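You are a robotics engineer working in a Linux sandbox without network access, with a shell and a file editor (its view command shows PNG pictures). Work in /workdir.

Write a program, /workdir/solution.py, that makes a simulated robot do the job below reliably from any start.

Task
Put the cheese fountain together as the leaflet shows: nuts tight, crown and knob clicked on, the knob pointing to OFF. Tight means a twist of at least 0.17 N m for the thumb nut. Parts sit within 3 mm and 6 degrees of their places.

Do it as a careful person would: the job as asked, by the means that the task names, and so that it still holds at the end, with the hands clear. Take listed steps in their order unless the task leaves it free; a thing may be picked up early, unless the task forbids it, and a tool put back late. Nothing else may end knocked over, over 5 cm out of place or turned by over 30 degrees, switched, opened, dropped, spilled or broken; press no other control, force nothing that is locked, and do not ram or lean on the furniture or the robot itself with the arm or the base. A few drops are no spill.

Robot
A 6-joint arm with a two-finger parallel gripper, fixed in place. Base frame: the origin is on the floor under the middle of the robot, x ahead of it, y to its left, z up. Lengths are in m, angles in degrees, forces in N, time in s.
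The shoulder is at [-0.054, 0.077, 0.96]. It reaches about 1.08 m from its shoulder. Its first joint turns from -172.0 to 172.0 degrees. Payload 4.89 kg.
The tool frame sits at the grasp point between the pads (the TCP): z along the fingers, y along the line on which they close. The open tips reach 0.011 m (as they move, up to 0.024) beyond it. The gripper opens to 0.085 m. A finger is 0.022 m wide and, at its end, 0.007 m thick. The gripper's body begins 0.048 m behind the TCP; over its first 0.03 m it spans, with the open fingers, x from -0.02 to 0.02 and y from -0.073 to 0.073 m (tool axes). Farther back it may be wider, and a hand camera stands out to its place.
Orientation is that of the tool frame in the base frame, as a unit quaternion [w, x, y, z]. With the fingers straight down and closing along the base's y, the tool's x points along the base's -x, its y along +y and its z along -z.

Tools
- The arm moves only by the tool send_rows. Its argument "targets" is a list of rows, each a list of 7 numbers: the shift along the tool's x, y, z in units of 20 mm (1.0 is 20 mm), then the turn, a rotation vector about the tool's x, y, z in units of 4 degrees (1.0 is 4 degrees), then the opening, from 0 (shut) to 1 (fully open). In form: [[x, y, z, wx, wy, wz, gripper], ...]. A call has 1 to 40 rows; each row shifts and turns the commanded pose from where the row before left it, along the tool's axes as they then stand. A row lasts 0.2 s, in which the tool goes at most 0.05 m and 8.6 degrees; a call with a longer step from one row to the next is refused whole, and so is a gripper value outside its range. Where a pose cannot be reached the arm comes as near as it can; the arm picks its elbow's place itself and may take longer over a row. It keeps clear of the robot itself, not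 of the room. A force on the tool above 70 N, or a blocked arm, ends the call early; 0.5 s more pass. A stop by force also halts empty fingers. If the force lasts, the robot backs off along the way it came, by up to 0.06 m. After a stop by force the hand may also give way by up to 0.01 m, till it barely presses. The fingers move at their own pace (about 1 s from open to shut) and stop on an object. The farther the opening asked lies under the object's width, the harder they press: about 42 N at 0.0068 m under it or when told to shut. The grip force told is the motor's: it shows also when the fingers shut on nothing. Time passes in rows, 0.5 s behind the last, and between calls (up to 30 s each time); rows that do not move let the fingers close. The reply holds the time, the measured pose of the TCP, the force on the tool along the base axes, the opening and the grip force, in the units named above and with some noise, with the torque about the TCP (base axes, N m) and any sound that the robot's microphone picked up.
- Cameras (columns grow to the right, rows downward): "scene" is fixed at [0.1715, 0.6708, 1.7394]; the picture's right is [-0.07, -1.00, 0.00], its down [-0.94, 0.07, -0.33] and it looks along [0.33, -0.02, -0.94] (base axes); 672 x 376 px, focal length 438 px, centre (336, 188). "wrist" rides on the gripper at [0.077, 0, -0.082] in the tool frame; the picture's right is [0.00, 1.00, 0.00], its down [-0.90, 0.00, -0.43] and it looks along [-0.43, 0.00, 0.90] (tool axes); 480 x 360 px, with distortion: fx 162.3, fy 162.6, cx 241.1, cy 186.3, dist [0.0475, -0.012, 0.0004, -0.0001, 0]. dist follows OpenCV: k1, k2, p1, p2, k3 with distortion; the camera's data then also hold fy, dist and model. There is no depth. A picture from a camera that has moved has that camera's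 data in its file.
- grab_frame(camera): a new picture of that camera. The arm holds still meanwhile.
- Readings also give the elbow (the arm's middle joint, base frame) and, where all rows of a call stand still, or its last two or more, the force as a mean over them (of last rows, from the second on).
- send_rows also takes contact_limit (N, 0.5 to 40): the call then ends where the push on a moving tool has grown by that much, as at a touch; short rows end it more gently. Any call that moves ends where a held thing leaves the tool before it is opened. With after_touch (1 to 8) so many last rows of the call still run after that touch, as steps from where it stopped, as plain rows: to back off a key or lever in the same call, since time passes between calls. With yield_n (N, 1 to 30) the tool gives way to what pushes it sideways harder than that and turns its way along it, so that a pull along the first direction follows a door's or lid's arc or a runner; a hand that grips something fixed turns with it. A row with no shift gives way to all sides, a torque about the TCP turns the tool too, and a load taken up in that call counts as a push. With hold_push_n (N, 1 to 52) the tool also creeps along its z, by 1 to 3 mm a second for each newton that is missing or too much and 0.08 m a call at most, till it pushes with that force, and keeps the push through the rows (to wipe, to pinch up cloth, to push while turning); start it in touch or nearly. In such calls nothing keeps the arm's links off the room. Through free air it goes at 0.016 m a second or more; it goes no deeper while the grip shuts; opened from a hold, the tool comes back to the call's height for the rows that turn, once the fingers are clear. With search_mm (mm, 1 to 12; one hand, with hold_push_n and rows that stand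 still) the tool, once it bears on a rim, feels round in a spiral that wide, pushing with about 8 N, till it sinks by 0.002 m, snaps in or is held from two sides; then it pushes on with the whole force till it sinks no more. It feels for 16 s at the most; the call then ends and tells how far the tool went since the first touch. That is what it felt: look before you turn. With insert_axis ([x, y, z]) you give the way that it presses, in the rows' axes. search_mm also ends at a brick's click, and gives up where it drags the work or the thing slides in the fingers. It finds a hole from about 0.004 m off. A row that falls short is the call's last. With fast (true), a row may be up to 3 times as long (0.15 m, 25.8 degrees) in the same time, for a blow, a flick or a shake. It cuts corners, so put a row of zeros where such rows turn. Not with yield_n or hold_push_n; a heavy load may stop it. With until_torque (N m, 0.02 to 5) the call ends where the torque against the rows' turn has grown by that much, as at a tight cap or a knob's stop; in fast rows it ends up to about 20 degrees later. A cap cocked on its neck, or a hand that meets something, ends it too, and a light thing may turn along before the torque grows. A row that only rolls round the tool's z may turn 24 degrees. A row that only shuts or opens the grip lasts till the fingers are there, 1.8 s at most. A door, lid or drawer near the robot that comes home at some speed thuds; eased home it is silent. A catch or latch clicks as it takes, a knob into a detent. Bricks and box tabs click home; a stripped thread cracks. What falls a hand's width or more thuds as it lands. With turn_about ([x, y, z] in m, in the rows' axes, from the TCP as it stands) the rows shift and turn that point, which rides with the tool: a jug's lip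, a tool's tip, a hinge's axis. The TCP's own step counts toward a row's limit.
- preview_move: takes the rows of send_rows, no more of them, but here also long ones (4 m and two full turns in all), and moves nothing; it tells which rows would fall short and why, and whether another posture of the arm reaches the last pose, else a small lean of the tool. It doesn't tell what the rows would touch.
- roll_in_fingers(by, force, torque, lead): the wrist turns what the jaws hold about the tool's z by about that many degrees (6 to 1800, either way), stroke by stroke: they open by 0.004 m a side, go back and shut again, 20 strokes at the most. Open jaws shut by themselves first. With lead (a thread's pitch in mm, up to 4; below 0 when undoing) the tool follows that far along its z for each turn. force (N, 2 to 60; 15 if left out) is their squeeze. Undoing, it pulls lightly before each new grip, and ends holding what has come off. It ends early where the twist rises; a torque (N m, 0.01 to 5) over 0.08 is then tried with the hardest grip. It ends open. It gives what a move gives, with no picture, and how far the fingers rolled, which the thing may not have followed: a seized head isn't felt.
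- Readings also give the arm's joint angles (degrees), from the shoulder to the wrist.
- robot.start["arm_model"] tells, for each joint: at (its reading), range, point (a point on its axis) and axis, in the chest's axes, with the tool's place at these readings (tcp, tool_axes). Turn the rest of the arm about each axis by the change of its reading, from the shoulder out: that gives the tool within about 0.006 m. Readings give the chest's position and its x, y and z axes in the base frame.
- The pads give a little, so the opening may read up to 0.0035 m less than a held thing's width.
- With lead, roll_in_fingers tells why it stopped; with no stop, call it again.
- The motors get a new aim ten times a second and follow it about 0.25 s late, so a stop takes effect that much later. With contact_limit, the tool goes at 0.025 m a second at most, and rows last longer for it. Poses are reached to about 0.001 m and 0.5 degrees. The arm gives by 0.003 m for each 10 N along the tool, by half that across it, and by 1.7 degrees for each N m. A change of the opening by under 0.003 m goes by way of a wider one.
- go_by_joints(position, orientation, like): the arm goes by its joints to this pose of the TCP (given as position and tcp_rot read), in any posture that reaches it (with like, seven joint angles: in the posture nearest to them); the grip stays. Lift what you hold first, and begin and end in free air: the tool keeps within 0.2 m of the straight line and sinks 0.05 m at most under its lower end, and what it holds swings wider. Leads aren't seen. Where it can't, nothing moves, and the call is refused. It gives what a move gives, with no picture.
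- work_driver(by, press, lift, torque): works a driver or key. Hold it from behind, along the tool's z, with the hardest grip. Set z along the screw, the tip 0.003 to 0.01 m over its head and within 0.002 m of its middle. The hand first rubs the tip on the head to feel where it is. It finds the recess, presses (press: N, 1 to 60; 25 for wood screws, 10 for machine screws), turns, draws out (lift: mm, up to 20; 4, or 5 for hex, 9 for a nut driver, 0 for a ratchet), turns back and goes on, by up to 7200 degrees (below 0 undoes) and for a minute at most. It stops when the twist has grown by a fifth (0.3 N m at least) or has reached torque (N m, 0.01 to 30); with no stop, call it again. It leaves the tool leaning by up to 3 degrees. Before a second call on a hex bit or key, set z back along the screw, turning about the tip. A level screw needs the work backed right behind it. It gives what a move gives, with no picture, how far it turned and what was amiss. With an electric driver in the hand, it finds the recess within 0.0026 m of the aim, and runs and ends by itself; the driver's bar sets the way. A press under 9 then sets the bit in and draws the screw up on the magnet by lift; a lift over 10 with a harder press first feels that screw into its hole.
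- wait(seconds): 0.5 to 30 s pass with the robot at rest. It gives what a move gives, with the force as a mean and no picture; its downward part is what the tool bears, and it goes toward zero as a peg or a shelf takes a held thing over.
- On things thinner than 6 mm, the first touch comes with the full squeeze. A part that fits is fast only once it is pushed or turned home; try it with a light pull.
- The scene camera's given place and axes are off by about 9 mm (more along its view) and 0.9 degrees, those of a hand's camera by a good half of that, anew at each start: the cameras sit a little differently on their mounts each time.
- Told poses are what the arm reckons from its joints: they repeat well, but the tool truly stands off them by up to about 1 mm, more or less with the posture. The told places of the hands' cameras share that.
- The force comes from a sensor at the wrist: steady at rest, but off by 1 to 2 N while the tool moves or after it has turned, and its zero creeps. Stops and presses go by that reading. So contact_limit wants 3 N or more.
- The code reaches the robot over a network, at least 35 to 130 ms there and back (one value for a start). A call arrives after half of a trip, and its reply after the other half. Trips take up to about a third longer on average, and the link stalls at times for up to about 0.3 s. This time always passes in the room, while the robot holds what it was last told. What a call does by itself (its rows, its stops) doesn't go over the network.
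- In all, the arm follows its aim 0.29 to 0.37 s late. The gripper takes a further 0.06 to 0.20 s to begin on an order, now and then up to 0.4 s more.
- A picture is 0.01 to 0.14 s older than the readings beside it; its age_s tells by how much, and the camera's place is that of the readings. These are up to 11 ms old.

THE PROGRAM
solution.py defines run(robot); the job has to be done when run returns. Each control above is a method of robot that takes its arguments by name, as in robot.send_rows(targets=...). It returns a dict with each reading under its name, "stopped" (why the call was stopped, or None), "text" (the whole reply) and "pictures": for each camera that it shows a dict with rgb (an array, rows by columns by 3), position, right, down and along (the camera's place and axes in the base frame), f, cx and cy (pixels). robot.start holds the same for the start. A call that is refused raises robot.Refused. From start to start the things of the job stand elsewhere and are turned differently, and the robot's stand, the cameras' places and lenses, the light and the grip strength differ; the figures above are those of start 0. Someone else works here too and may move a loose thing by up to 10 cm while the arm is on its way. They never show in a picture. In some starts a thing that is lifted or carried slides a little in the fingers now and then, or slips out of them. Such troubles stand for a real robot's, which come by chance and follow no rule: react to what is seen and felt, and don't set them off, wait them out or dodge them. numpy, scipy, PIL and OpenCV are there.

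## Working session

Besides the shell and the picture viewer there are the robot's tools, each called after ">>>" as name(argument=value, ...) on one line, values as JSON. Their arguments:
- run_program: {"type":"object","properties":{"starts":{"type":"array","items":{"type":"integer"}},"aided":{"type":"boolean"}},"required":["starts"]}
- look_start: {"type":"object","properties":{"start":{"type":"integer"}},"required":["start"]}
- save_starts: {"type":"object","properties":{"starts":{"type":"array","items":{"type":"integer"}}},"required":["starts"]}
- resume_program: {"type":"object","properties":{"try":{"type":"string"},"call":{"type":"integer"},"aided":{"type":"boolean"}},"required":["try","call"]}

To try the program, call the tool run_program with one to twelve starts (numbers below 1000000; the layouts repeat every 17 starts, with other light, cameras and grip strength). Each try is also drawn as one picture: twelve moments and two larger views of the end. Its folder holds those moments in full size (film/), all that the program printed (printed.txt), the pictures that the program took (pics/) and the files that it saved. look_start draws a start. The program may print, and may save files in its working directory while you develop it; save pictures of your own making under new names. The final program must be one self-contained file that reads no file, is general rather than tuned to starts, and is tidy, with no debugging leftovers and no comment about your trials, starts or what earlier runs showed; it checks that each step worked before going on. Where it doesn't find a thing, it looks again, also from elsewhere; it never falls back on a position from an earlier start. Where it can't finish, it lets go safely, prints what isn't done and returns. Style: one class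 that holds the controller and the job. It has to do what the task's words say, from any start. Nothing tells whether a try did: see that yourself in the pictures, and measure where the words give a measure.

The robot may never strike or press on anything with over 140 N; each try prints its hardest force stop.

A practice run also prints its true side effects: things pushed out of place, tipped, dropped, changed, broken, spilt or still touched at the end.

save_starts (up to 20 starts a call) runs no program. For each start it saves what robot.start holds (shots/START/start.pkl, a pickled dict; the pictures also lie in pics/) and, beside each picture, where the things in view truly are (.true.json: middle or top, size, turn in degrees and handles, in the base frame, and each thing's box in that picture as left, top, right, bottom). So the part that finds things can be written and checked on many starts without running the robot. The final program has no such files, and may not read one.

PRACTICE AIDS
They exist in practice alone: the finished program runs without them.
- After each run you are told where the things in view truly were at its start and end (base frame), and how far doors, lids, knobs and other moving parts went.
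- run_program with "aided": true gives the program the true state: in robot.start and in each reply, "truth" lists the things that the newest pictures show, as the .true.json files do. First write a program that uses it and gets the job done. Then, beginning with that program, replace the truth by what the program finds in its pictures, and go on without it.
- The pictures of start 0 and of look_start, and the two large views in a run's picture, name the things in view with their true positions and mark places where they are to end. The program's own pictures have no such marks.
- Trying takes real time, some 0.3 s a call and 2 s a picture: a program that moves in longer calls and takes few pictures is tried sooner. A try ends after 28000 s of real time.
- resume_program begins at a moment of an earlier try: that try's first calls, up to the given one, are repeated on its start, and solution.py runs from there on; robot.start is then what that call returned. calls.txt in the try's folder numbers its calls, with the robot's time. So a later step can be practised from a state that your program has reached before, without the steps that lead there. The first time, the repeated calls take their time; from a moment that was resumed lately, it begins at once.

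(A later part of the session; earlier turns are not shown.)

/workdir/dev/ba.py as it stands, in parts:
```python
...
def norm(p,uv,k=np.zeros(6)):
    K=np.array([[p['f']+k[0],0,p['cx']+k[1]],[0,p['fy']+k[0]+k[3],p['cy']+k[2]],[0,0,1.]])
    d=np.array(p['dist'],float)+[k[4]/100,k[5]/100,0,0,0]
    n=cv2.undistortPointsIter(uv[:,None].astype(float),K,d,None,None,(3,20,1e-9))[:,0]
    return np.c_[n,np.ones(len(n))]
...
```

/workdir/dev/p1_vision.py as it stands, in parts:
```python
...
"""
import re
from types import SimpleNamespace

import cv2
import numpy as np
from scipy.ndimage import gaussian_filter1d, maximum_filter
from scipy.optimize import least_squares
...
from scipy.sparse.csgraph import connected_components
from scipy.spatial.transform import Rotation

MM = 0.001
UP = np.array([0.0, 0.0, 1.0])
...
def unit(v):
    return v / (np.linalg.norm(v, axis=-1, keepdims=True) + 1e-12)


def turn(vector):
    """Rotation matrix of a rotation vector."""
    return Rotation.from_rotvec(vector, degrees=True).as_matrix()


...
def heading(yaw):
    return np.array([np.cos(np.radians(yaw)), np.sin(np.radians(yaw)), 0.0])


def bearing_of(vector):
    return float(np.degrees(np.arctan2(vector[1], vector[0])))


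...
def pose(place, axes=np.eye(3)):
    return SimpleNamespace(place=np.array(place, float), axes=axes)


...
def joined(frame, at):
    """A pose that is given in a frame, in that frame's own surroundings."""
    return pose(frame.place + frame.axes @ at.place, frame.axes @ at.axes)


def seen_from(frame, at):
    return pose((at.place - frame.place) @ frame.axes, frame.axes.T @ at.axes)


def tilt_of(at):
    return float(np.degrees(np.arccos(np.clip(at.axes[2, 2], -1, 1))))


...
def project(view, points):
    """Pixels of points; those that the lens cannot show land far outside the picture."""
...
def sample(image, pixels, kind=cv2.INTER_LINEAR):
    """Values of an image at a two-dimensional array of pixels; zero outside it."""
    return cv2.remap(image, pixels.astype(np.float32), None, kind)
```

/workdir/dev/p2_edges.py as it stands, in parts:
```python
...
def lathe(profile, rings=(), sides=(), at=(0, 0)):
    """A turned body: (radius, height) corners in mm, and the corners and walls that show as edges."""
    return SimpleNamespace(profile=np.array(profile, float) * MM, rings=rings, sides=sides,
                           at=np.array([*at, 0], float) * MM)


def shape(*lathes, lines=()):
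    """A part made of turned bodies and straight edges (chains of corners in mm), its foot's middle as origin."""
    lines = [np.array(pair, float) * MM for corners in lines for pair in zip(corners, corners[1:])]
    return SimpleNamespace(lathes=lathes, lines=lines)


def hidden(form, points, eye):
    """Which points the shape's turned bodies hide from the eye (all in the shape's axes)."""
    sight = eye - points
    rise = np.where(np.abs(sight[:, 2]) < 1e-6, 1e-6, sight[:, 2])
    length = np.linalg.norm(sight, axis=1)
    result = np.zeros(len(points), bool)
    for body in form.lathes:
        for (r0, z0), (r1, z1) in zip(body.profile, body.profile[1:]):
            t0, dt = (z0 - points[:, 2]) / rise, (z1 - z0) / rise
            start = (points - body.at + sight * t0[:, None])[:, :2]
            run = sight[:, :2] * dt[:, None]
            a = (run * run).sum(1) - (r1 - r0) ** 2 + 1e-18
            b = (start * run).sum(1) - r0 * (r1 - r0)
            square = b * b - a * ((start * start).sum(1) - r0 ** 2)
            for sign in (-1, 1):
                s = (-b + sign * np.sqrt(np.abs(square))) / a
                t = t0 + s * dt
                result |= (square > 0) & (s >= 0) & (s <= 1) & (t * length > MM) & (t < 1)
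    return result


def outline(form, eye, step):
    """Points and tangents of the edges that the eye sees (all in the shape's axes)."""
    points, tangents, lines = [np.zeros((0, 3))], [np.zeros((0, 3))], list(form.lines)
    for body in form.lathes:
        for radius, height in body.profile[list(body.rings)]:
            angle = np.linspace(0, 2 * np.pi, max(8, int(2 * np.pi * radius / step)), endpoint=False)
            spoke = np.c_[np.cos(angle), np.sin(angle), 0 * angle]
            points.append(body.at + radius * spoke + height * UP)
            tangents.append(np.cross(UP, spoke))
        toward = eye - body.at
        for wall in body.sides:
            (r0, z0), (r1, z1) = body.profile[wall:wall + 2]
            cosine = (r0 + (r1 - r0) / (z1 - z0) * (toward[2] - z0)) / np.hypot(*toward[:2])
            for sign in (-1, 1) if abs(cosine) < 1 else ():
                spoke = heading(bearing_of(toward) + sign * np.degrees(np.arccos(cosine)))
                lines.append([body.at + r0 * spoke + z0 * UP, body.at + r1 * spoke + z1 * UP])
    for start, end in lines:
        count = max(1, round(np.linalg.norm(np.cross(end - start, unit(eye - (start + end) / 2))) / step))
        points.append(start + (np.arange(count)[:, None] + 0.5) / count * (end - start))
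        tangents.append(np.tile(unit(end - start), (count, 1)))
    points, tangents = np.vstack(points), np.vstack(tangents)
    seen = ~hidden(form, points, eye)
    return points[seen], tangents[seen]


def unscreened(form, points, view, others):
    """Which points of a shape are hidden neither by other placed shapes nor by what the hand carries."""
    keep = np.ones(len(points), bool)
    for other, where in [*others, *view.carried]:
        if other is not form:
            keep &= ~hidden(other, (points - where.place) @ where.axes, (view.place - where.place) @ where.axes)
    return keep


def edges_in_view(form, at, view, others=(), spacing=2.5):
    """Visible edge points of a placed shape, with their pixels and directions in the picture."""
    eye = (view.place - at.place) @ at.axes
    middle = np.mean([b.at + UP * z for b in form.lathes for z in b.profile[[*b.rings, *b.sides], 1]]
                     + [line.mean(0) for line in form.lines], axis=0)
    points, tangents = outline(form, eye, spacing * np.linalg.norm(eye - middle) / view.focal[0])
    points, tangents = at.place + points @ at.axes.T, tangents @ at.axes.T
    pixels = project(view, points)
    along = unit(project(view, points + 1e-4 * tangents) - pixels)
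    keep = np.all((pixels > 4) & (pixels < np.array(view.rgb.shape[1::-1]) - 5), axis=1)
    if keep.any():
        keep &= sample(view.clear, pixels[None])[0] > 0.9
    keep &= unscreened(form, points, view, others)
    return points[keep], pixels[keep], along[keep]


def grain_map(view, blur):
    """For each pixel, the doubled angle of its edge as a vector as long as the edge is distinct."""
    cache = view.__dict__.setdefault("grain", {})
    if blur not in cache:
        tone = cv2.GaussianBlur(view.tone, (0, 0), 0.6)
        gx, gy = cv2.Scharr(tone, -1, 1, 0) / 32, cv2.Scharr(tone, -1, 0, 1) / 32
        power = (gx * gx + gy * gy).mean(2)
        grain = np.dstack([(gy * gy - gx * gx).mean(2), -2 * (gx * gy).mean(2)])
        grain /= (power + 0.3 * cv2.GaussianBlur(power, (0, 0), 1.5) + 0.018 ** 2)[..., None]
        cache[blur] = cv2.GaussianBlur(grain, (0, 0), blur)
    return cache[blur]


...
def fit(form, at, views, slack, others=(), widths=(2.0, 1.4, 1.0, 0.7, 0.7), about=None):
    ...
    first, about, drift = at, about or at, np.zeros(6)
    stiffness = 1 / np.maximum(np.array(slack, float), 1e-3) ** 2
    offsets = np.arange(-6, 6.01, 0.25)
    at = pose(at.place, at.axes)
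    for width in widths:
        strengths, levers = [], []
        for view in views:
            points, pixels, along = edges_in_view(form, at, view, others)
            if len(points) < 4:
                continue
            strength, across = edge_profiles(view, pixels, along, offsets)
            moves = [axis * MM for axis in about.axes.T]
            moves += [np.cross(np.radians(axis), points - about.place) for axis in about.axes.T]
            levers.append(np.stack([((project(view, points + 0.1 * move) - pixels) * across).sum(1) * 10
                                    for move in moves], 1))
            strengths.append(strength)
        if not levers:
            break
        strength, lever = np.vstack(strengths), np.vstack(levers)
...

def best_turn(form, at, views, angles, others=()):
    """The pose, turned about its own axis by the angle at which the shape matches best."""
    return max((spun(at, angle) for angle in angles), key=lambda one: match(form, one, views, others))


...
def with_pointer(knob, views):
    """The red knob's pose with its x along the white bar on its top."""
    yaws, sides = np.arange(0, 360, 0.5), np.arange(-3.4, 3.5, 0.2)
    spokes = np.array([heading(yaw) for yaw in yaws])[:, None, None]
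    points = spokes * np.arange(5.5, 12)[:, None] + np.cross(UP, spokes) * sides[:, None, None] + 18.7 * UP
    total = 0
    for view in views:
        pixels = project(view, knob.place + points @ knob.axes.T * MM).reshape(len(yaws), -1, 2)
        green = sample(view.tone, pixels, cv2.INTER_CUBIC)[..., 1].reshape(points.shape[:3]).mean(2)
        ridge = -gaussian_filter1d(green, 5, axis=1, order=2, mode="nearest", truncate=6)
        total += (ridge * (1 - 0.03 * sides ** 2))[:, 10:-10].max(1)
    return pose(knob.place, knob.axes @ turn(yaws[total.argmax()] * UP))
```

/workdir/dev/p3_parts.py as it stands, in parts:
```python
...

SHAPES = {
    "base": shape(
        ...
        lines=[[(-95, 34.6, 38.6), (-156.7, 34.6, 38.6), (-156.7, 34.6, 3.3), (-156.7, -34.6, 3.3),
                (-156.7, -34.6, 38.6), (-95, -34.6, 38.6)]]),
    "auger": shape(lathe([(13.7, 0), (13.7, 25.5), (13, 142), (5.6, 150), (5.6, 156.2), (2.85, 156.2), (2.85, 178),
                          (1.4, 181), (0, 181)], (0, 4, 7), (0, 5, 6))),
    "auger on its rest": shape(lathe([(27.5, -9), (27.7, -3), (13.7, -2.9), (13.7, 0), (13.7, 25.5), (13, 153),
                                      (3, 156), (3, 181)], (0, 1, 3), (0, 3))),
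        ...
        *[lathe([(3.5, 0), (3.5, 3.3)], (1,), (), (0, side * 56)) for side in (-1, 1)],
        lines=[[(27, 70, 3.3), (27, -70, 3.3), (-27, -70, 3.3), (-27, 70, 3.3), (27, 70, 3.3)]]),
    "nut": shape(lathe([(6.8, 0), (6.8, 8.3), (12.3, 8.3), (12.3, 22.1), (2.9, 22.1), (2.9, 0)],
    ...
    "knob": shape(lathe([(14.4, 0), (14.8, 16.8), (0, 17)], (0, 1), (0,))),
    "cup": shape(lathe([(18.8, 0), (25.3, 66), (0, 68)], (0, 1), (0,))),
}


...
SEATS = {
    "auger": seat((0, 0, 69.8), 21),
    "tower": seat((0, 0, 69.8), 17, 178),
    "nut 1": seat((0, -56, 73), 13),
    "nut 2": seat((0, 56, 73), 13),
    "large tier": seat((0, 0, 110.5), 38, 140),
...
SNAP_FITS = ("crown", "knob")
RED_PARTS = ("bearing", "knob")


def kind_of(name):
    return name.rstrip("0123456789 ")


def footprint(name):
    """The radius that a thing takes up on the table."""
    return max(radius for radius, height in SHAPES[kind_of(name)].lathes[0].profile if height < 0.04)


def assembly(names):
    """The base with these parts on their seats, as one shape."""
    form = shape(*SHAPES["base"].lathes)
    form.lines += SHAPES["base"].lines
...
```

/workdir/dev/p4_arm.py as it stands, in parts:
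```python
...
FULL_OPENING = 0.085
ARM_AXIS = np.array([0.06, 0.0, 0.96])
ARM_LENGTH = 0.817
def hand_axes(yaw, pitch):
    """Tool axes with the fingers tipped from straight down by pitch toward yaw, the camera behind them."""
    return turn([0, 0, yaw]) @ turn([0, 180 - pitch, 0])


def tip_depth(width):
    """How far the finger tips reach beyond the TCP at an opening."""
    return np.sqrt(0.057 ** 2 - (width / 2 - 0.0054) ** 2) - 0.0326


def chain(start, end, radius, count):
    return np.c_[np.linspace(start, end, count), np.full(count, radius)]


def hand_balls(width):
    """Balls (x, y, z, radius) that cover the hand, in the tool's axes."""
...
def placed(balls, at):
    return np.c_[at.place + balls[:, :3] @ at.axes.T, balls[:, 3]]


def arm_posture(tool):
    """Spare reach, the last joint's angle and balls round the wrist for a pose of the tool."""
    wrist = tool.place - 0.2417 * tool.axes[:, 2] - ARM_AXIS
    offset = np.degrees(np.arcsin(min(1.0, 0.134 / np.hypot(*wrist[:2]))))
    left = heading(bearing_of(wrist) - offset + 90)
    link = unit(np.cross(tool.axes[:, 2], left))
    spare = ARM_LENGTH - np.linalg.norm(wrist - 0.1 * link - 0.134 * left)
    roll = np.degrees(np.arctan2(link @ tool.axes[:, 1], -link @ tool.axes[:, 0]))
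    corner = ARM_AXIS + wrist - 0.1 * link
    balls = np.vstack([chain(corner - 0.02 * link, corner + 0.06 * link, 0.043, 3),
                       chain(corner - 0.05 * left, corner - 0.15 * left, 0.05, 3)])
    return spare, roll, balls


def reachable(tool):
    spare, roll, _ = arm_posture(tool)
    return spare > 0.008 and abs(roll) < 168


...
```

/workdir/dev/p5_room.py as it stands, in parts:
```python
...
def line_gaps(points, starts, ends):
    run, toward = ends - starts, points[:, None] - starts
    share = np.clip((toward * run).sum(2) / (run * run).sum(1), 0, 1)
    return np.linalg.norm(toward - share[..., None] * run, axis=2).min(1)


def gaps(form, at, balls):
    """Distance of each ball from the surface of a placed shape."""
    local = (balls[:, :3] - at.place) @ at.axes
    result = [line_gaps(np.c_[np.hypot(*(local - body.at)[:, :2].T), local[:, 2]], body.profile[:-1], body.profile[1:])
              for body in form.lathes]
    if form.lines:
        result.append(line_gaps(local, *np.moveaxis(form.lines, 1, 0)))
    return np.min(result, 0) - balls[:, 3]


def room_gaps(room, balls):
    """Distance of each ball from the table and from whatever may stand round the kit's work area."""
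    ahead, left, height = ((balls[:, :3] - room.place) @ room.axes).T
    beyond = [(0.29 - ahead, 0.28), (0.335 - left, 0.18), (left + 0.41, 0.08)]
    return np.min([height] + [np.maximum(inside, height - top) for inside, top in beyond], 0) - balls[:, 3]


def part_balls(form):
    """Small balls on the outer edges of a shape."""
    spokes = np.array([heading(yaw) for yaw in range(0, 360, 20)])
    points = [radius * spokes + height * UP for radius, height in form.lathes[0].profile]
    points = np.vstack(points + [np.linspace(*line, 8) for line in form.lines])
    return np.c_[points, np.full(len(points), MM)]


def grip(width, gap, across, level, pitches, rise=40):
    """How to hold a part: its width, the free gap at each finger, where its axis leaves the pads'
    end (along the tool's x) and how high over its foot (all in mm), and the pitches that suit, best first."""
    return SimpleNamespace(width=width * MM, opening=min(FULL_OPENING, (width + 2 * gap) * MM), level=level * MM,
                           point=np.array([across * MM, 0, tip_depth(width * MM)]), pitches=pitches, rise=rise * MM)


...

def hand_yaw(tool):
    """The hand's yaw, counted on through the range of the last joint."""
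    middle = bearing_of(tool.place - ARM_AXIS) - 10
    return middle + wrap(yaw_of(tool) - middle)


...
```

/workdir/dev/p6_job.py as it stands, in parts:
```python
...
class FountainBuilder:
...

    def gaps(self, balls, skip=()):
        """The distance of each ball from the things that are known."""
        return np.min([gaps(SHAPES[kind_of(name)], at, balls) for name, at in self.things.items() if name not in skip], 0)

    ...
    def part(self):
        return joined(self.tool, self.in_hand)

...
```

View /workdir/v/a.png

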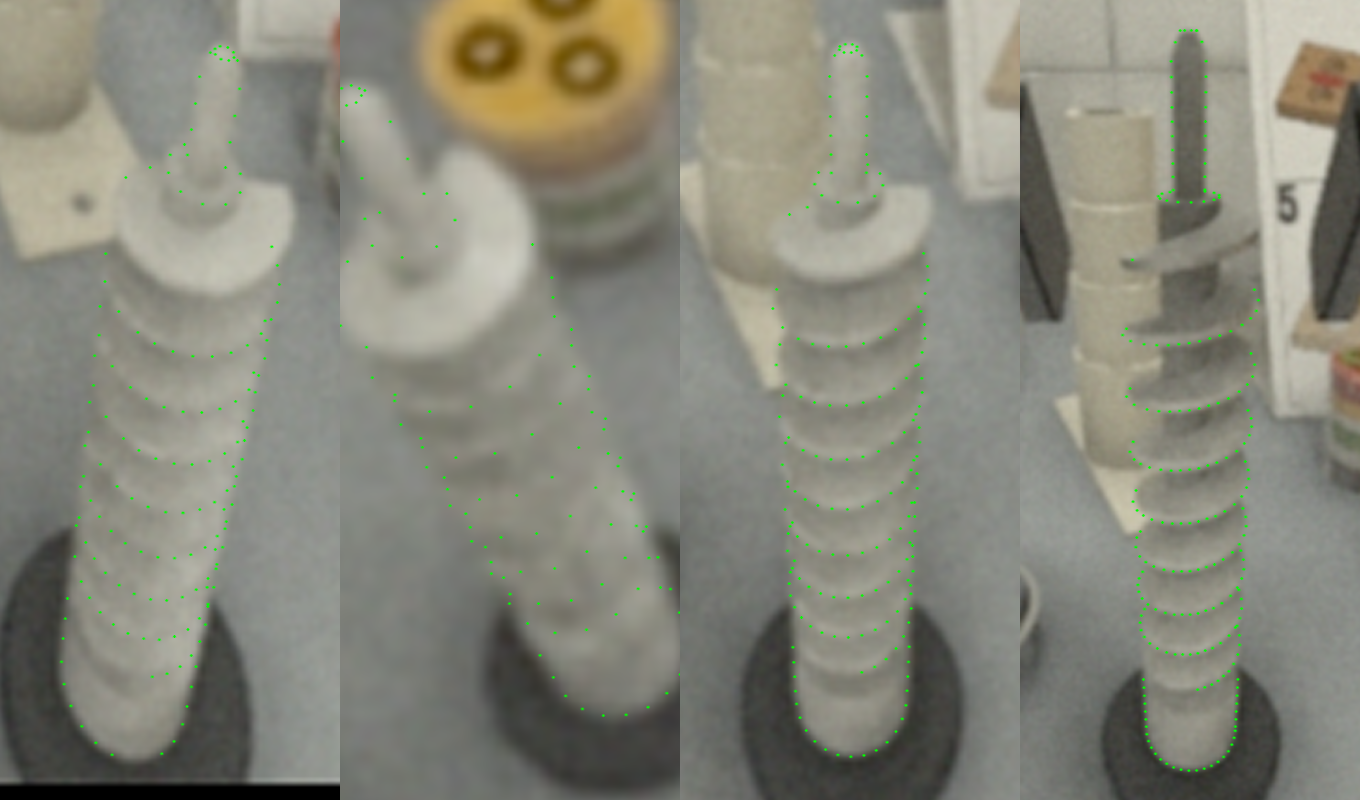

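```bash
cd /workdir/dev; W=150 ./L 018_start13 "MARK before nut 1" "CHECK nut 2" | grep -E "see_nut nut|see_fountain|s (regrip<)?run_down" | sed -e 's/<screw_down<mount//g; s/<screw_down//; s/{.*}//; s/ T \[[^]]*\]//; s/t\[[^]]*\]//' | cut -c1-100 | awk 'NR<20 || (NR>58 && NR<85) || /fit/' ; for r in 018_start12 018_start32; do W=170 ./L $r | grep -B2 -A4 "left the tool" | grep -v "^ fit"; done
```

```text
 fit see_fountain base [67] [482.1 688.2 741.7]  y45.1 s0.57 d [0.7 1.5 -0.]
 fit see_fountain base [67,69] [482.1 688.2 741.7]  y45.1 s0.55 d [0.1 0. -0.]
 fit see_nut nut [77] [522.2 647.4 820.8]  y0.0 s0.54 d [-0.8 -0.9 -0.4]
#79 173s regrip<run_down 16 [533.8 648. 849.7] F [-0.76,-2.38,-0.4] w23.6 g12 
#80 177s run_down 16  [516.3 636.7 849.3] F [-3.0,3.5,0.4] w23.2 g10 
#81 182s regrip<run_down 19 [533.7 648. 850.1] F [-0.14,0.68,0.8] w24.8 g17 
#82 186s run_down 16  [516.5 636.8 849.3] F [-4.1,3.8,0.5] w24.8 g17 
#83 192s regrip<run_down 19 [534.3 648.1 849.] F [-0.11,-0.17,0.47] w24.5 g14 
#84 196s run_down 16  [515.9 636.2 848.1] F [-1.5,1.8,0.6] w23.2 g12 
 fit see_nut nut [86] [522.1 647.3 819.8]  y-0.0 s0.50 d [-0.2 -0.1 -0.1]
#87 204s regrip<run_down 19 [533.7 648.1 849.] F [-0.08,1.9,0.25] w24.8 g15 
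#88 208s run_down 16  [516.6 637.2 848.5] F [-4.4,4.2,0.4] w24.8 g14 
#89 215s regrip<run_down 19 [534. 648.2 848.2] F [-0.04,1.2,-0.05] w24.5 g14 
#90 218s run_down 16  [516.1 636.1 847.6] F [-3.4,0.1,0.5] w23.2 g11 
#91 225s regrip<run_down 19 [533.5 648.1 848.3] F [0.08,1.79,0.11] w24.8 g14 
#92 229s run_down 16  [516.7 637.5 847.8] F [-3.4,6.2,0.7] w24.8 g15 
 fit see_nut nut [94] [521.9 647. 818.9]  y0.0 s0.48 d [-0.2 -0.4 0.1]
#95 236s regrip<run_down 19 [534.1 648. 847.9] F [0.8,1.83,0.18] w24.5 g14 
#96 239s run_down 16  [516.4 637. 847.1] F [-4.5,2.8,0.0] w23.2 g11 
 fit see_nut nut [102] [522. 646.6 818.1]  y-0.0 s0.49 d [0.1 -0.3 0.2]
 fit see_nut nut [110] [521.5 646.7 817.1]  y0.0 s0.50 d [-0.4 0.1 -0.]
 fit see_nut nut [118] [521.9 646.6 816.1]  y0.0 s0.50 d [0.4 -0.1 -0.]
 fit see_nut nut [126] [521.9 646.8 815.2]  y-0.0 s0.49 d [-0. 0.2 0.1]
 fit see_nut nut [130] [522.2 647.2 815.]  y0.0 s0.50 d [0.3 0.4 0.1]
 fit see_nut nut [134] [522.4 648.7 814.8]  y0.0 s0.34 d [0.1 1.5 -0.2]
 fit see_nut nut [141] [522.3 647.9 814.7]  y-0.0 s0.56 d [-0. -0.8 -0.1]
 fit see_fountain base [142] [482.6 687.7 741.8]  y44.9 s0.52 d [0.5 -0.5 0.1]
 fit see_fountain base [152] [482.1 686.6 741.8]  y45.1 s0.46 d [-0.6 -1.1 0.]
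 fit see_fountain base [152,154] [482.1 686.7 741.8]  y45.2 s0.47 d [0. 0.1 0.]
 fit see_nut nut [162] [441.4 726.6 820.9]  y-0.0 s0.53 d [-0.1 0.4 -0.3]
#168 456s regrip<run_down 15 [431. 720.9 850.5] F [-0.05,-0.11,0.0] w23.6 g11 
#169 459s run_down 12  [434.2 735.2 850.3] F [-0.9,4.1,0.7] w23.2 g10 
 fit see_nut nut [171] [439.4 725.9 820.1]  y0.0 s0.47 d [-2. -0.7 -0.1]
#172 465s regrip<run_down 15 [429.2 720.1 849.7] F [0.17,-0.56,0.15] w24.5 g14 
#173 468s run_down 12  [431.9 735.8 849.8] F [-1.5,7.1,-2.0] w23.9 g14 
#174 475s regrip<run_down 15 [429.2 720.1 849.] F [0.33,-0.49,0.12] w24.5 g14 
#175 478s run_down 12  [432.4 734.6 849.] F [-0.2,-0.1,-1.4] w24.5 g14 
#176 483s regrip<run_down 15 [429.2 720.5 849.5] F [0.07,-0.21,0.38] w24.8 g17 
#177 486s run_down 12  [432.4 733.9 849.3] F [-0.6,0.8,-1.2] w24.8 g18 
 fit see_nut nut [179] [437.2 725.2 819.4]  y-0.0 s0.47 d [-2.2 -0.7 -0.]
#180 493s regrip<run_down 15 [427.5 719.3 849.3] F [0.14,-0.49,0.36] w24.8 g18 
#181 496s run_down 12  [430.3 734.9 849.3] F [2.5,8.9,0.9] w24.8 g18 
#182 502s regrip<run_down 15 [427.1 719.5 849.2] F [0.44,-0.2,1.1] w24.5 g15 
#183 506s run_down 12  [429.6 735.8 849.2] F [0.7,11.5,-0.1] w23.2 g11 
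#184 512s regrip<run_down 15 [427.3 719.6 848.7] F [0.31,-0.98,-0.06] w23.9 g12 
#185 515s run_down 12  [430.2 734. 848.7] F [-0.6,3.2,0.0] w23.2 g10 
 fit see_nut nut [187] [435.4 724.4 818.7]  y-0.0 s0.46 d [-1.8 -0.7 -0.]
#188 522s regrip<run_down 15 [425.4 718.6 848.3] F [0.38,-0.87,0.39] w23.9 g14 
#189 525s run_down 12  [427.8 734.3 848.4] F [-1.6,5.9,-1.9] w23.9 g14 
#190 531s regrip<run_down 15 [425.1 718.4 847.5] F [-0.22,0.06,0.16] w24.5 g14 
#191 534s run_down 12  [428.2 733.2 847.7] F [-0.3,-0.5,-2.3] w24.5 g14 
#192 539s regrip<run_down 15 [425.1 718.7 847.8] F [0.8,-0.2,-0.4] w24.8 g15 
#193 543s run_down 12  [428.6 732.5 847.6] F [0.0,0.2,-1.3] w24.8 g15 
 fit see_nut nut [195] [433.6 723.1 818.]  y0.0 s0.47 d [-1.8 -1.3 0.]
#196 550s regrip<run_down 15 [423.3 717.6 847.8] F [-0.18,0.55,0.33] w24.8 g17 
#197 553s run_down 12  [426.1 733.4 847.7] F [-2.4,5.4,-0.6] w24.8 g17 
 fit see_nut nut [203] [432.2 722.4 817.2]  y-0.0 s0.45 d [-1.5 -0.8 -0.1]
 fit see_nut nut [211] [430.3 721.6 816.4]  y-0.0 s0.40 d [-1.9 -0.8 -0.1]
 fit see_nut nut [219] [428.7 720.8 815.8]  y0.0 s0.39 d [-1.6 -0.7 0.1]
 fit see_nut nut [227] [426.1 720.4 815.1]  y-0.0 s0.34 d [-2.5 -0.4 0.]
 fit see_nut nut [233] [424.4 719.5 814.7]  y0.0 s0.38 d [-1.8 -0.9 0.1]
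 fit see_nut nut [237] [424.5 718.9 814.8]  y0.0 s0.38 d [0.1 -0.6 0.1]
 fit see_nut nut [244] [424.4 718.8 814.8]  y-0.0 s0.55 d [-0.1 -0.1 -0.]
 fit see_fountain base [245] [476.7 685.8 741.7]  y46.1 s0.18 d [-5.4 -0.9 -0.2]
 fit see_fountain base [245] [470.7 686.3 741.8]  y54.5 s0.42 d [0.1 0. -0.1]
 TRUE medium fountain tier [0.28,0.711,0.784] yaw 106.0 tilt 2 [0.765,0.804]
#274 777s travel<carry 5 [334.5 688.9 816.3] F [-0.3,0.7,-1.3] T [0.0,-0.04,-0.07] w49.3 g43 
#275 780s travel<carry 20 [335.2 689.5 963.9] F [0.4,0.1,-0.9] T [0.08,0.0,0.02] w13.6 g1 row 7: the held thing left the tool 
ERROR medium tier it slipped out of the fingers
 TRUE fountain base [0.518,0.619,0.789] yaw -39.0 tilt 0 [0.74,0.838]
 TRUE medium fountain tier [0.366,0.68,0.756] yaw 109.0 tilt 0 [0.74,0.773]
== MARK error277 277
#308 904s slide<pick 7 [276.3 603.2 815.3] F [-0.6,-0.9,-0.3] T [0.1,-0.06,-0.05] w44.4 g25 
#310 908s travel<carry 20 [276.4 603.4 1062.9] F [-0.4,-0.8,1.2] T [-0.01,-0.02,-0.01] w0.0 g21 row 10: the held thing left the tool {'heard': 'thud'}
ERROR small tier it slipped out of the fingers
 TRUE fountain base [0.457,0.664,0.789] yaw -39.0 tilt 0 [0.74,0.838]
 TRUE small fountain tier [0.293,0.605,0.755] yaw -56.0 tilt 0 [0.74,0.77]
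== MARK error312 312
```

```bash
cd /workdir/dev; mkdir -p old; cp p?_*.py harness.py old/; python3 - <<'E'
def sub(f,*pairs):
    s=open(f).read()
    for a,b in pairs:
        if isinstance(a,tuple):
            i=s.index(a[0]);j=s.index(a[1],i) if a[1] else len(s);s=s[:i]+b+s[j:]
        else:
            assert s.count(a)==1,(f,a,s.count(a));s=s.replace(a,b)
    open(f,'w').write(s)
open('ed.py','w').write(__import__('inspect').cleandoc('''
def sub(f,*pairs):
    s=open(f).read()
    for a,b in pairs:
        if isinstance(a,tuple):
            i=s.index(a[0]);j=s.index(a[1],i) if a[1] else len(s);s=s[:i]+b+s[j:]
        else:
            assert s.count(a)==1,(f,a,s.count(a));s=s.replace(a,b)
    open(f,'w').write(s)
''')+'\n')
sub('p1_vision.py',("gaussian_filter1d, maximum_filter","gaussian_filter1d"),("from scipy.spatial.transform","from scipy.spatial import ConvexHull\nfrom scipy.spatial.transform"),
("def seen_from(",'''def carried_by(frame, points):
    return frame.place + points @ frame.axes.T


def seen_from('''),
("def bearing_of(",'''def spokes(count):
    angles = np.linspace(0, 2 * np.pi, count, endpoint=False)
    return np.c_[np.cos(angles), np.sin(angles), np.zeros(count)]


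def bearing_of('''))
sub('p2_edges.py',(("def shape(","def hidden"),'''def shape(*lathes, lines=(), block=()):
    """A thing made of turned bodies, straight edges (chains of corners) and a convex block (its corners).

    All is given in mm, from the middle of the foot. The skin is a set of points all over the surface.
    """
    lines = np.reshape([pair for corners in lines for pair in zip(corners, corners[1:])], (-1, 2, 3)) * MM
    skin = [np.linspace(start, end, 1 + int(np.linalg.norm(end - start) / 0.012), False) for start, end in lines]
    for body in lathes:
        for start, end in zip(body.profile, [*body.profile[1:], body.profile[-1]]):
            for radius, height in np.linspace(start, end, 1 + int(np.linalg.norm(end - start) / 0.02), False):
                skin.append(body.at + radius * spokes(min(24, 4 + int(radius / 0.0015))) + height * UP)
    skin = np.vstack(skin)
    middle = (skin.min(0) + skin.max(0)) / 2
    return SimpleNamespace(lathes=lathes, lines=lines, skin=skin, middle=middle,
                           size=np.linalg.norm(skin - middle, axis=1).max(),
                           faces=ConvexHull(np.array(block) * MM).equations if block else np.zeros((0, 4)))


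def middle_of(form, at):
    return carried_by(at, form.middle)


'''),
('''"""Which points the shape's turned bodies hide''','''"""Which points the shape hides'''),
('''(t * length > MM) & (t < 1)
''','''(t * length > MM) & (t < 1)
    if len(form.faces):
        run = sight @ form.faces[:, :3].T + 1e-12
        t = -(points @ form.faces[:, :3].T + form.faces[:, 3] + 0.5 * MM) / run
        result |= np.where(run > 0, t, 1).min(1) > np.where(run < 0, t, 0).max(1)
'''),
(("def outline(","def grain_map"),'''def outline(form, eye, step):
    """Points and tangents of the edges that the eye sees (all in the shape's axes)."""
    points, tangents, lines = [np.zeros((0, 3))], [np.zeros((0, 3))], [form.lines]
    for body in form.lathes:
        for radius, height in body.profile[list(body.rings)]:
            ring = spokes(max(8, int(2 * np.pi * radius / step)))
            points.append(body.at + radius * ring + height * UP)
            tangents.append(ring[:, [1, 0, 2]] * [-1, 1, 0])
        toward = eye - body.at
        for wall in body.sides:
            (r0, z0), (r1, z1) = body.profile[wall:wall + 2]
            cosine = (r0 + (r1 - r0) / (z1 - z0) * (toward[2] - z0)) / np.hypot(*toward[:2])
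            for sign in (-1, 1) if abs(cosine) < 1 else ():
                spoke = heading(bearing_of(toward) + sign * np.degrees(np.arccos(cosine)))
                lines.append([[body.at + r0 * spoke + z0 * UP, body.at + r1 * spoke + z1 * UP]])
    starts, ends = np.moveaxis(np.vstack(lines), 1, 0)
    if len(starts):
        runs = ends - starts
        way = np.r_[0, np.cumsum(np.linalg.norm(np.cross(runs, unit(eye - starts - runs / 2)), axis=1))]
        share, line = np.modf(np.interp(np.arange(step / 2, way[-1], step), way, np.arange(len(way))))
        line = np.minimum(line.astype(int), len(runs) - 1)
        points.append(starts[line] + share[:, None] * runs[line])
        tangents.append(unit(runs[line]))
    points, tangents = np.vstack(points), np.vstack(tangents)
    seen = ~hidden(form, points, eye)
    return points[seen], tangents[seen]


def visible_edges(form, at, view, others, spacing):
    """Edge points and tangents of a placed shape that neither other things nor what the hand carries hide."""
    sight = middle_of(form, at) - view.place
    points, tangents = outline(form, seen_from(at, view).place, spacing * np.linalg.norm(sight) / view.focal[0])
    points, tangents = carried_by(at, points), tangents @ at.axes.T
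    for other, where in [*others, *(one for one in view.carried if one[0] is not form)]:
        toward = middle_of(other, where) - view.place
        if np.linalg.norm(toward - sight * np.clip(toward @ sight / (sight @ sight), 0, 1)) < form.size + other.size:
            seen = ~hidden(other, (points - where.place) @ where.axes, seen_from(where, view).place)
            points, tangents = points[seen], tangents[seen]
    return points, tangents


def edges_in_view(form, at, view, others=(), spacing=2.5):
    """Visible edge points of a placed shape, with their pixels and directions in the picture."""
    points, tangents = visible_edges(form, at, view, others, spacing)
    pixels = project(view, points)
    along = unit(project(view, points + 1e-4 * tangents) - pixels)
    keep = np.all((pixels > 4) & (pixels < np.array(view.rgb.shape[1::-1]) - 5), axis=1)
    if keep.any():
        keep &= sample(view.clear, pixels[None])[0] > 0.9
    return points[keep], pixels[keep], along[keep]


'''),
(("        eye = (view.place - at.place) @ at.axes\n        points, tangents = outline(form, eye, 3","        if len(points) < 4:\n            continue\n        skip"),"        points, tangents = visible_edges(form, at, view, others, 3)\n"),
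("    spokes = np.array([heading(yaw) for yaw in yaws])[:, None, None]\n    points = spokes * np.arange(5.5, 12)[:, None] + np.cross(UP, spokes)","    ring = spokes(len(yaws))[:, None, None]\n    points = ring * np.arange(5.5, 12)[:, None] + np.cross(UP, ring)"),
("def best_turn(",'''def unexplained(views, known, points, size):
    """How much of a corner or a curve the pictures show round each point, outside the known things."""
    total, count = np.zeros(points.shape[:2]), np.full(points.shape[:2], 0.7)
    for view in views:
        free = view.clear.copy()
        for form, at in known:
            cv2.fillConvexPoly(free, cv2.convexHull(project(view, carried_by(at, form.skin)).astype(np.int32)), 0)
        free = cv2.erode(free, np.ones((5, 5)))
        grain, blur = grain_map(view, 0.5) * free[..., None], 0.6 * size * view.focal[0] / (view.place - points)[0, 0, 2]
        sums = cv2.GaussianBlur(np.dstack([grain, np.linalg.norm(grain, axis=2), free]), (0, 0), blur)
        curved = (sums[..., 2] - np.linalg.norm(sums[..., :2], axis=2)) / (sums[..., 3] + 0.2)
        pixels = project(view, points)
        total += sample(np.sqrt(np.abs(curved)) * free, pixels)
        count += sample(free, pixels)
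    return total / count


def best_turn('''))
sub('p3_parts.py',
("SHAPES = {",'''def box(*ranges):
    return [(x, y, z) for x in ranges[0] for y in ranges[1] for z in ranges[2]]


FLIGHT = [13.9 * heading(360 / 14 * height) + height * UP for height in np.arange(34, 152.5, 0.7)]
BOARD = [(0, 210, 4), (150.5, 210, 264.5), (150.5, -210, 264.5), (0, -210, 4), (0, 210, 4)]

SHAPES = {'''),
("(-156.7, -34.6, 38.6), (-95, -34.6, 38.6)]]),","(-156.7, -34.6, 38.6), (-95, -34.6, 38.6)]],\n        block=box((-156.7, -80), (-34.6, 34.6), (0, 38.6))),"),
(('    "auger": shape(','    "auger on its rest"'),'''    "auger": shape(lathe([(13.7, 0), (13.7, 25.5), (12, 26), (12, 142), (5.6, 148), (5.6, 156.2), (2.85, 156.2),
                          (2.85, 178), (1.4, 181), (0, 181)], (0, 5, 8), (0, 6, 7)), lines=[FLIGHT]),
'''),
("(-27, 70, 3.3), (27, 70, 3.3)]]),","(-27, 70, 3.3), (27, 70, 3.3)]],\n        block=box((-27, 27), (-70, 70), (0, 3.3))),"),
('''(0, 68)], (0, 1), (0,))),
''','''(0, 68)], (0, 1), (0,))),
    "leaflet": shape(lines=[BOARD], block=BOARD + box((0, 193), (-210, 210), (0,))),
'''),
(("def footprint",None),'''def shape_of(name):
    return SHAPES[kind_of(name)]


def footprint(name):
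    """The radius that the round body of a thing takes up on the table."""
    return max(radius for radius, height in shape_of(name).lathes[0].profile if height < 0.04)


def assembly(names):
    """The base with these parts on their seats, as one shape."""
    lathes, lines = list(SHAPES["base"].lathes), list(SHAPES["base"].lines / MM)
    for name in names:
        x, y, z = SEATS[name].offset / MM
        lathes += [lathe(body.profile / MM + [0, z], body.rings, body.sides, body.at[:2] / MM + [x, y])
                   for body in shape_of(name).lathes]
        if name == "tower":
            lines += list(SHAPES[name].lines / MM + [x, y, z])
    form = shape(*lathes, lines=lines)
    form.faces = SHAPES["base"].faces
    return form


def resting(form, axes, spot):
    """The pose of a shape with these axes that has its middle over a spot and its lowest point level with it."""
    return pose(spot - axes @ form.middle * [1, 1, 0] - (form.skin @ axes[2]).min() * UP, axes)


def ways_to_lie(name):
    """The axes in which a part can come to rest on a level surface."""
    for tilt, spin in [(0, 0), *FALLEN[kind_of(name)]]:
        step = np.degrees(0.007 / shape_of(name).size) if tilt % 180 or name in ("auger", "tower") else 360
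        for yaw in np.arange(0, 360, step):
            yield turn(yaw * UP) @ turn([0, tilt, 0]) @ turn(spin * UP)
'''),
('''RED_PARTS = ("bearing", "knob")
''','''RED_PARTS = ("bearing", "knob")

# The tilts at which a part lies when it has fallen over, each with a turn about its own axis.
FALLEN = {
    "auger": [(90, 0), (90, 120), (90, 240)],
    "tower": [(93, 0), (107, 90)],
    "nut": [(56, 0), (90, 0), (180, 0)],
    "large tier": [(135, 0), (180, 0)],
    "medium tier": [(128, 0), (180, 0)],
    "small tier": [(118, 0), (180, 0)],
    "crown": [(77, 0), (180, 0)],
    "bearing": [(58, 0), (113, 0), (180, 0)],
    "knob": [(90, 0), (180, 0)],
}
'''))
sub('p4_arm.py',
("    return np.c_[at.place + balls[:, :3] @ at.axes.T, balls[:, 3]]","    return np.c_[carried_by(at, balls[:, :3]), balls[:, 3]]"),
(("def arm_posture","def reachable"),'''def arm_posture(tool):
    """Spare reach, the last joint's angle and balls round the wrist and forearm for a pose of the tool."""
    wrist = tool.place - 0.2417 * tool.axes[:, 2] - ARM_AXIS
    offset = np.degrees(np.arcsin(min(1.0, 0.134 / np.hypot(*wrist[:2]))))
    left = heading(bearing_of(wrist) - offset + 90)
    link = unit(np.cross(tool.axes[:, 2], left))
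    span = wrist - 0.1 * link - 0.134 * left
    spare = min(ARM_LENGTH - np.linalg.norm(span), np.hypot(*span[:2]) - 0.1, 0.93 - abs(tool.axes[:, 2] @ left))
    roll = np.degrees(np.arctan2(link @ tool.axes[:, 1], -link @ tool.axes[:, 0]))
    corner = ARM_AXIS + wrist - 0.1 * link
    elbow = span * 0.53 + unit(np.cross(span, left)) * np.sqrt(max(ARM_LENGTH ** 2 - span @ span, 0)) / 2
    balls = np.vstack([chain(corner - 0.02 * link, corner + 0.06 * link, 0.043, 3),
                       chain(corner - 0.05 * left, corner - 0.15 * left, 0.05, 3),
                       chain(ARM_AXIS + span, ARM_AXIS + (span + elbow) / 2, 0.042, 5)[1:]])
    return spare, roll, balls


'''))
sub('p5_room.py',(("def gaps(","def room_gaps"),'''def gaps(form, at, balls):
    """Distance of each ball from the surface of a placed shape; only a lower bound where it is far."""
    local = (balls[:, :3] - at.place) @ at.axes
    result = np.linalg.norm(local - form.middle, axis=1) - form.size
    near = result - balls[:, 3] < 0.05
    exact = [line_gaps(np.c_[np.hypot(*(local[near] - body.at)[:, :2].T), local[near, 2]],
                       body.profile[:-1], body.profile[1:]) for body in form.lathes]
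    if len(form.faces):
        exact.append((local[near] @ form.faces[:, :3].T + form.faces[:, 3]).max(1))
    result[near] = np.min(exact, 0)
    return result - balls[:, 3]


'''),
(("def part_balls","def hand_yaw"),'''def small_balls(points):
    return np.c_[points, np.full(len(points), MM)]


# ---------------------------------------------------------------- holds

def grip(width, gap, across, level, pitches, rise=40):
    """How to hold an upright part: its width, the free gap at each finger, where its axis leaves the pads'
    end (along the tool's x) and how high over its foot (all in mm), and the pitches that suit, best first."""
    return SimpleNamespace(width=width * MM, opening=min(FULL_OPENING, (width + 2 * gap) * MM), level=level * MM,
                           point=np.array([across * MM, 0, tip_depth(width * MM)]), pitches=pitches, rise=rise * MM)


GRIPS = {
    "auger": grip(26.6, 12, 10, 128, (35, 45), 68),
    "tower": grip(36.4, 10, 10, 139, (45, 52, 58), 50),
    "nut": grip(23.6, 7, 3, 8, (35, 28)),
    "large tier": grip(55, 7, 11, 27.3, (47, 42)),
    "medium tier": grip(50, 7, 11, 23.3, (44, 38)),
    "small tier": grip(45, 7, 11, 20, (35, 28)),
    "crown": grip(57, 7, 5, 12, (25, 18)),
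    "bearing": grip(15.2, 6, 3, 22, (22, 15)),
    "knob": grip(29.2, 6, 1, 5, (12, 6)),
}

# Where a part can be pinched however it lies: distance from its axis, height and width in mm,
# and the slope of the wall there.
PINCHES = {
    "auger": [(0, 80, 26.6, 0), (0, 120, 26.6, 0)],
    "tower": [(0, 82, 46, 0), (0, 118, 41, 0), (0, 152, 36.4, 0)],
    "nut": [(0, 15.2, 23.6, 0)],
    "large tier": [(0, 33, 55, 0), (60, 7, 2.5, 44)],
    "medium tier": [(0, 29, 50, 0), (47, 7, 2.5, 40)],
    "small tier": [(0, 26, 45, 0), (37.5, 6, 2.5, 33)],
    "crown": [(0, 5, 44.4, 0), (0, 24, 57, 0)],
    "bearing": [(0, 10, 34.6, 0), (0, 25, 15.2, 0)],
    "knob": [(0, 9, 29.2, 0)],
}


def hold(name, yaw, pitch):
    """A hold on an upright part: the tool's pose in the part's axes, the width and the opening,
    and, in the tool's axes, the place of the pads and the way back off the part."""
    how, axes = GRIPS[kind_of(name)], hand_axes(yaw, pitch)
    return SimpleNamespace(place=how.level * UP - axes @ how.point, axes=axes, width=how.width, opening=how.opening,
                           pads=how.point + 0.008 * axes[2], back=how.rise * axes[2])


def pinch_holds(name):
    """Holds on a part from all sides in which the hand touches it with the pads alone."""
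    for (radius, height, width, slope), across in product(PINCHES[kind_of(name)], (0, -7, 7)):
        pads = np.array([across * MM, 0, tip_depth(width * MM) - 4 * MM])
        balls = np.vstack([hand_balls(width * MM), hand_balls((width + 14) * MM)])
        for flip, pitch in product((0, 180) if radius else (0,), range(-180, 180, 6)):
            axes = turn([slope, 0, 0]) @ hand_axes(flip, pitch)
            one = SimpleNamespace(place=np.array([0, radius, height]) * MM - axes @ pads, axes=axes, width=width * MM,
                                  opening=(width + 14) * MM, pads=pads, back=-0.045 * UP)
            if gaps(shape_of(name), pose(np.zeros(3)), placed(balls, one)).min() > (-2.5 if radius else -1) * MM:
                yield one


def leaning(one, tilt):
    """Axes of a part that leans by a tilt so as to raise the hand that holds it."""
    return turn(tilt * heading(bearing_of(one.axes[:, 2]) + 90))


def least_tilt(name, one):
    """How near to upright a part in a hold can be set down before the hand meets the table."""
    balls = hand_balls(one.opening)
    for tilt in range(0, 181, 5):
        tool = joined(resting(shape_of(name), leaning(one, tilt), RELEASE_HEIGHT * UP), one)
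        if tilt_of(tool) > 94 and np.all(placed(balls, tool)[:, 2] > balls[:, 3] + 0.003 - 0.06 * np.minimum(balls[:, 2], 0)):
            return tilt
    return 180


# ---------------------------------------------------------------- ways for the hand

'''))
sub('p1_vision.py',("import re\n","import re\nfrom itertools import product\n"))
sub('p5_room.py',("def grip(width","RELEASE_HEIGHT = 0.004\n\n\ndef grip(width"))
E
sed -i 's/SHAPES\[kind_of(\([a-z.]*\))\]/shape_of(\1)/g' p6_job.py; grep -n "shape_of" p6_job.py | head -20
```

```text
80:            balls = np.vstack([balls, placed(part_balls(shape_of(self.held)), self.in_hand)])
85:        return np.min([gaps(shape_of(name), at, balls) for name, at in self.things.items() if name not in skip], 0)
146:            view.carried = [(shape_of(self.held), self.part())]
151:        return [(shape_of(name), at) for name, at in self.things.items()
226:        at, form = self.things[name], shape_of(name)
236:        form, first, spin = shape_of(self.held), self.part(), float(self.held == "tower")
459:        at = fit(shape_of(name), self.things[name], views, (1, 1, 1, 1, 1, name == "tower"), self.screens(name))
```

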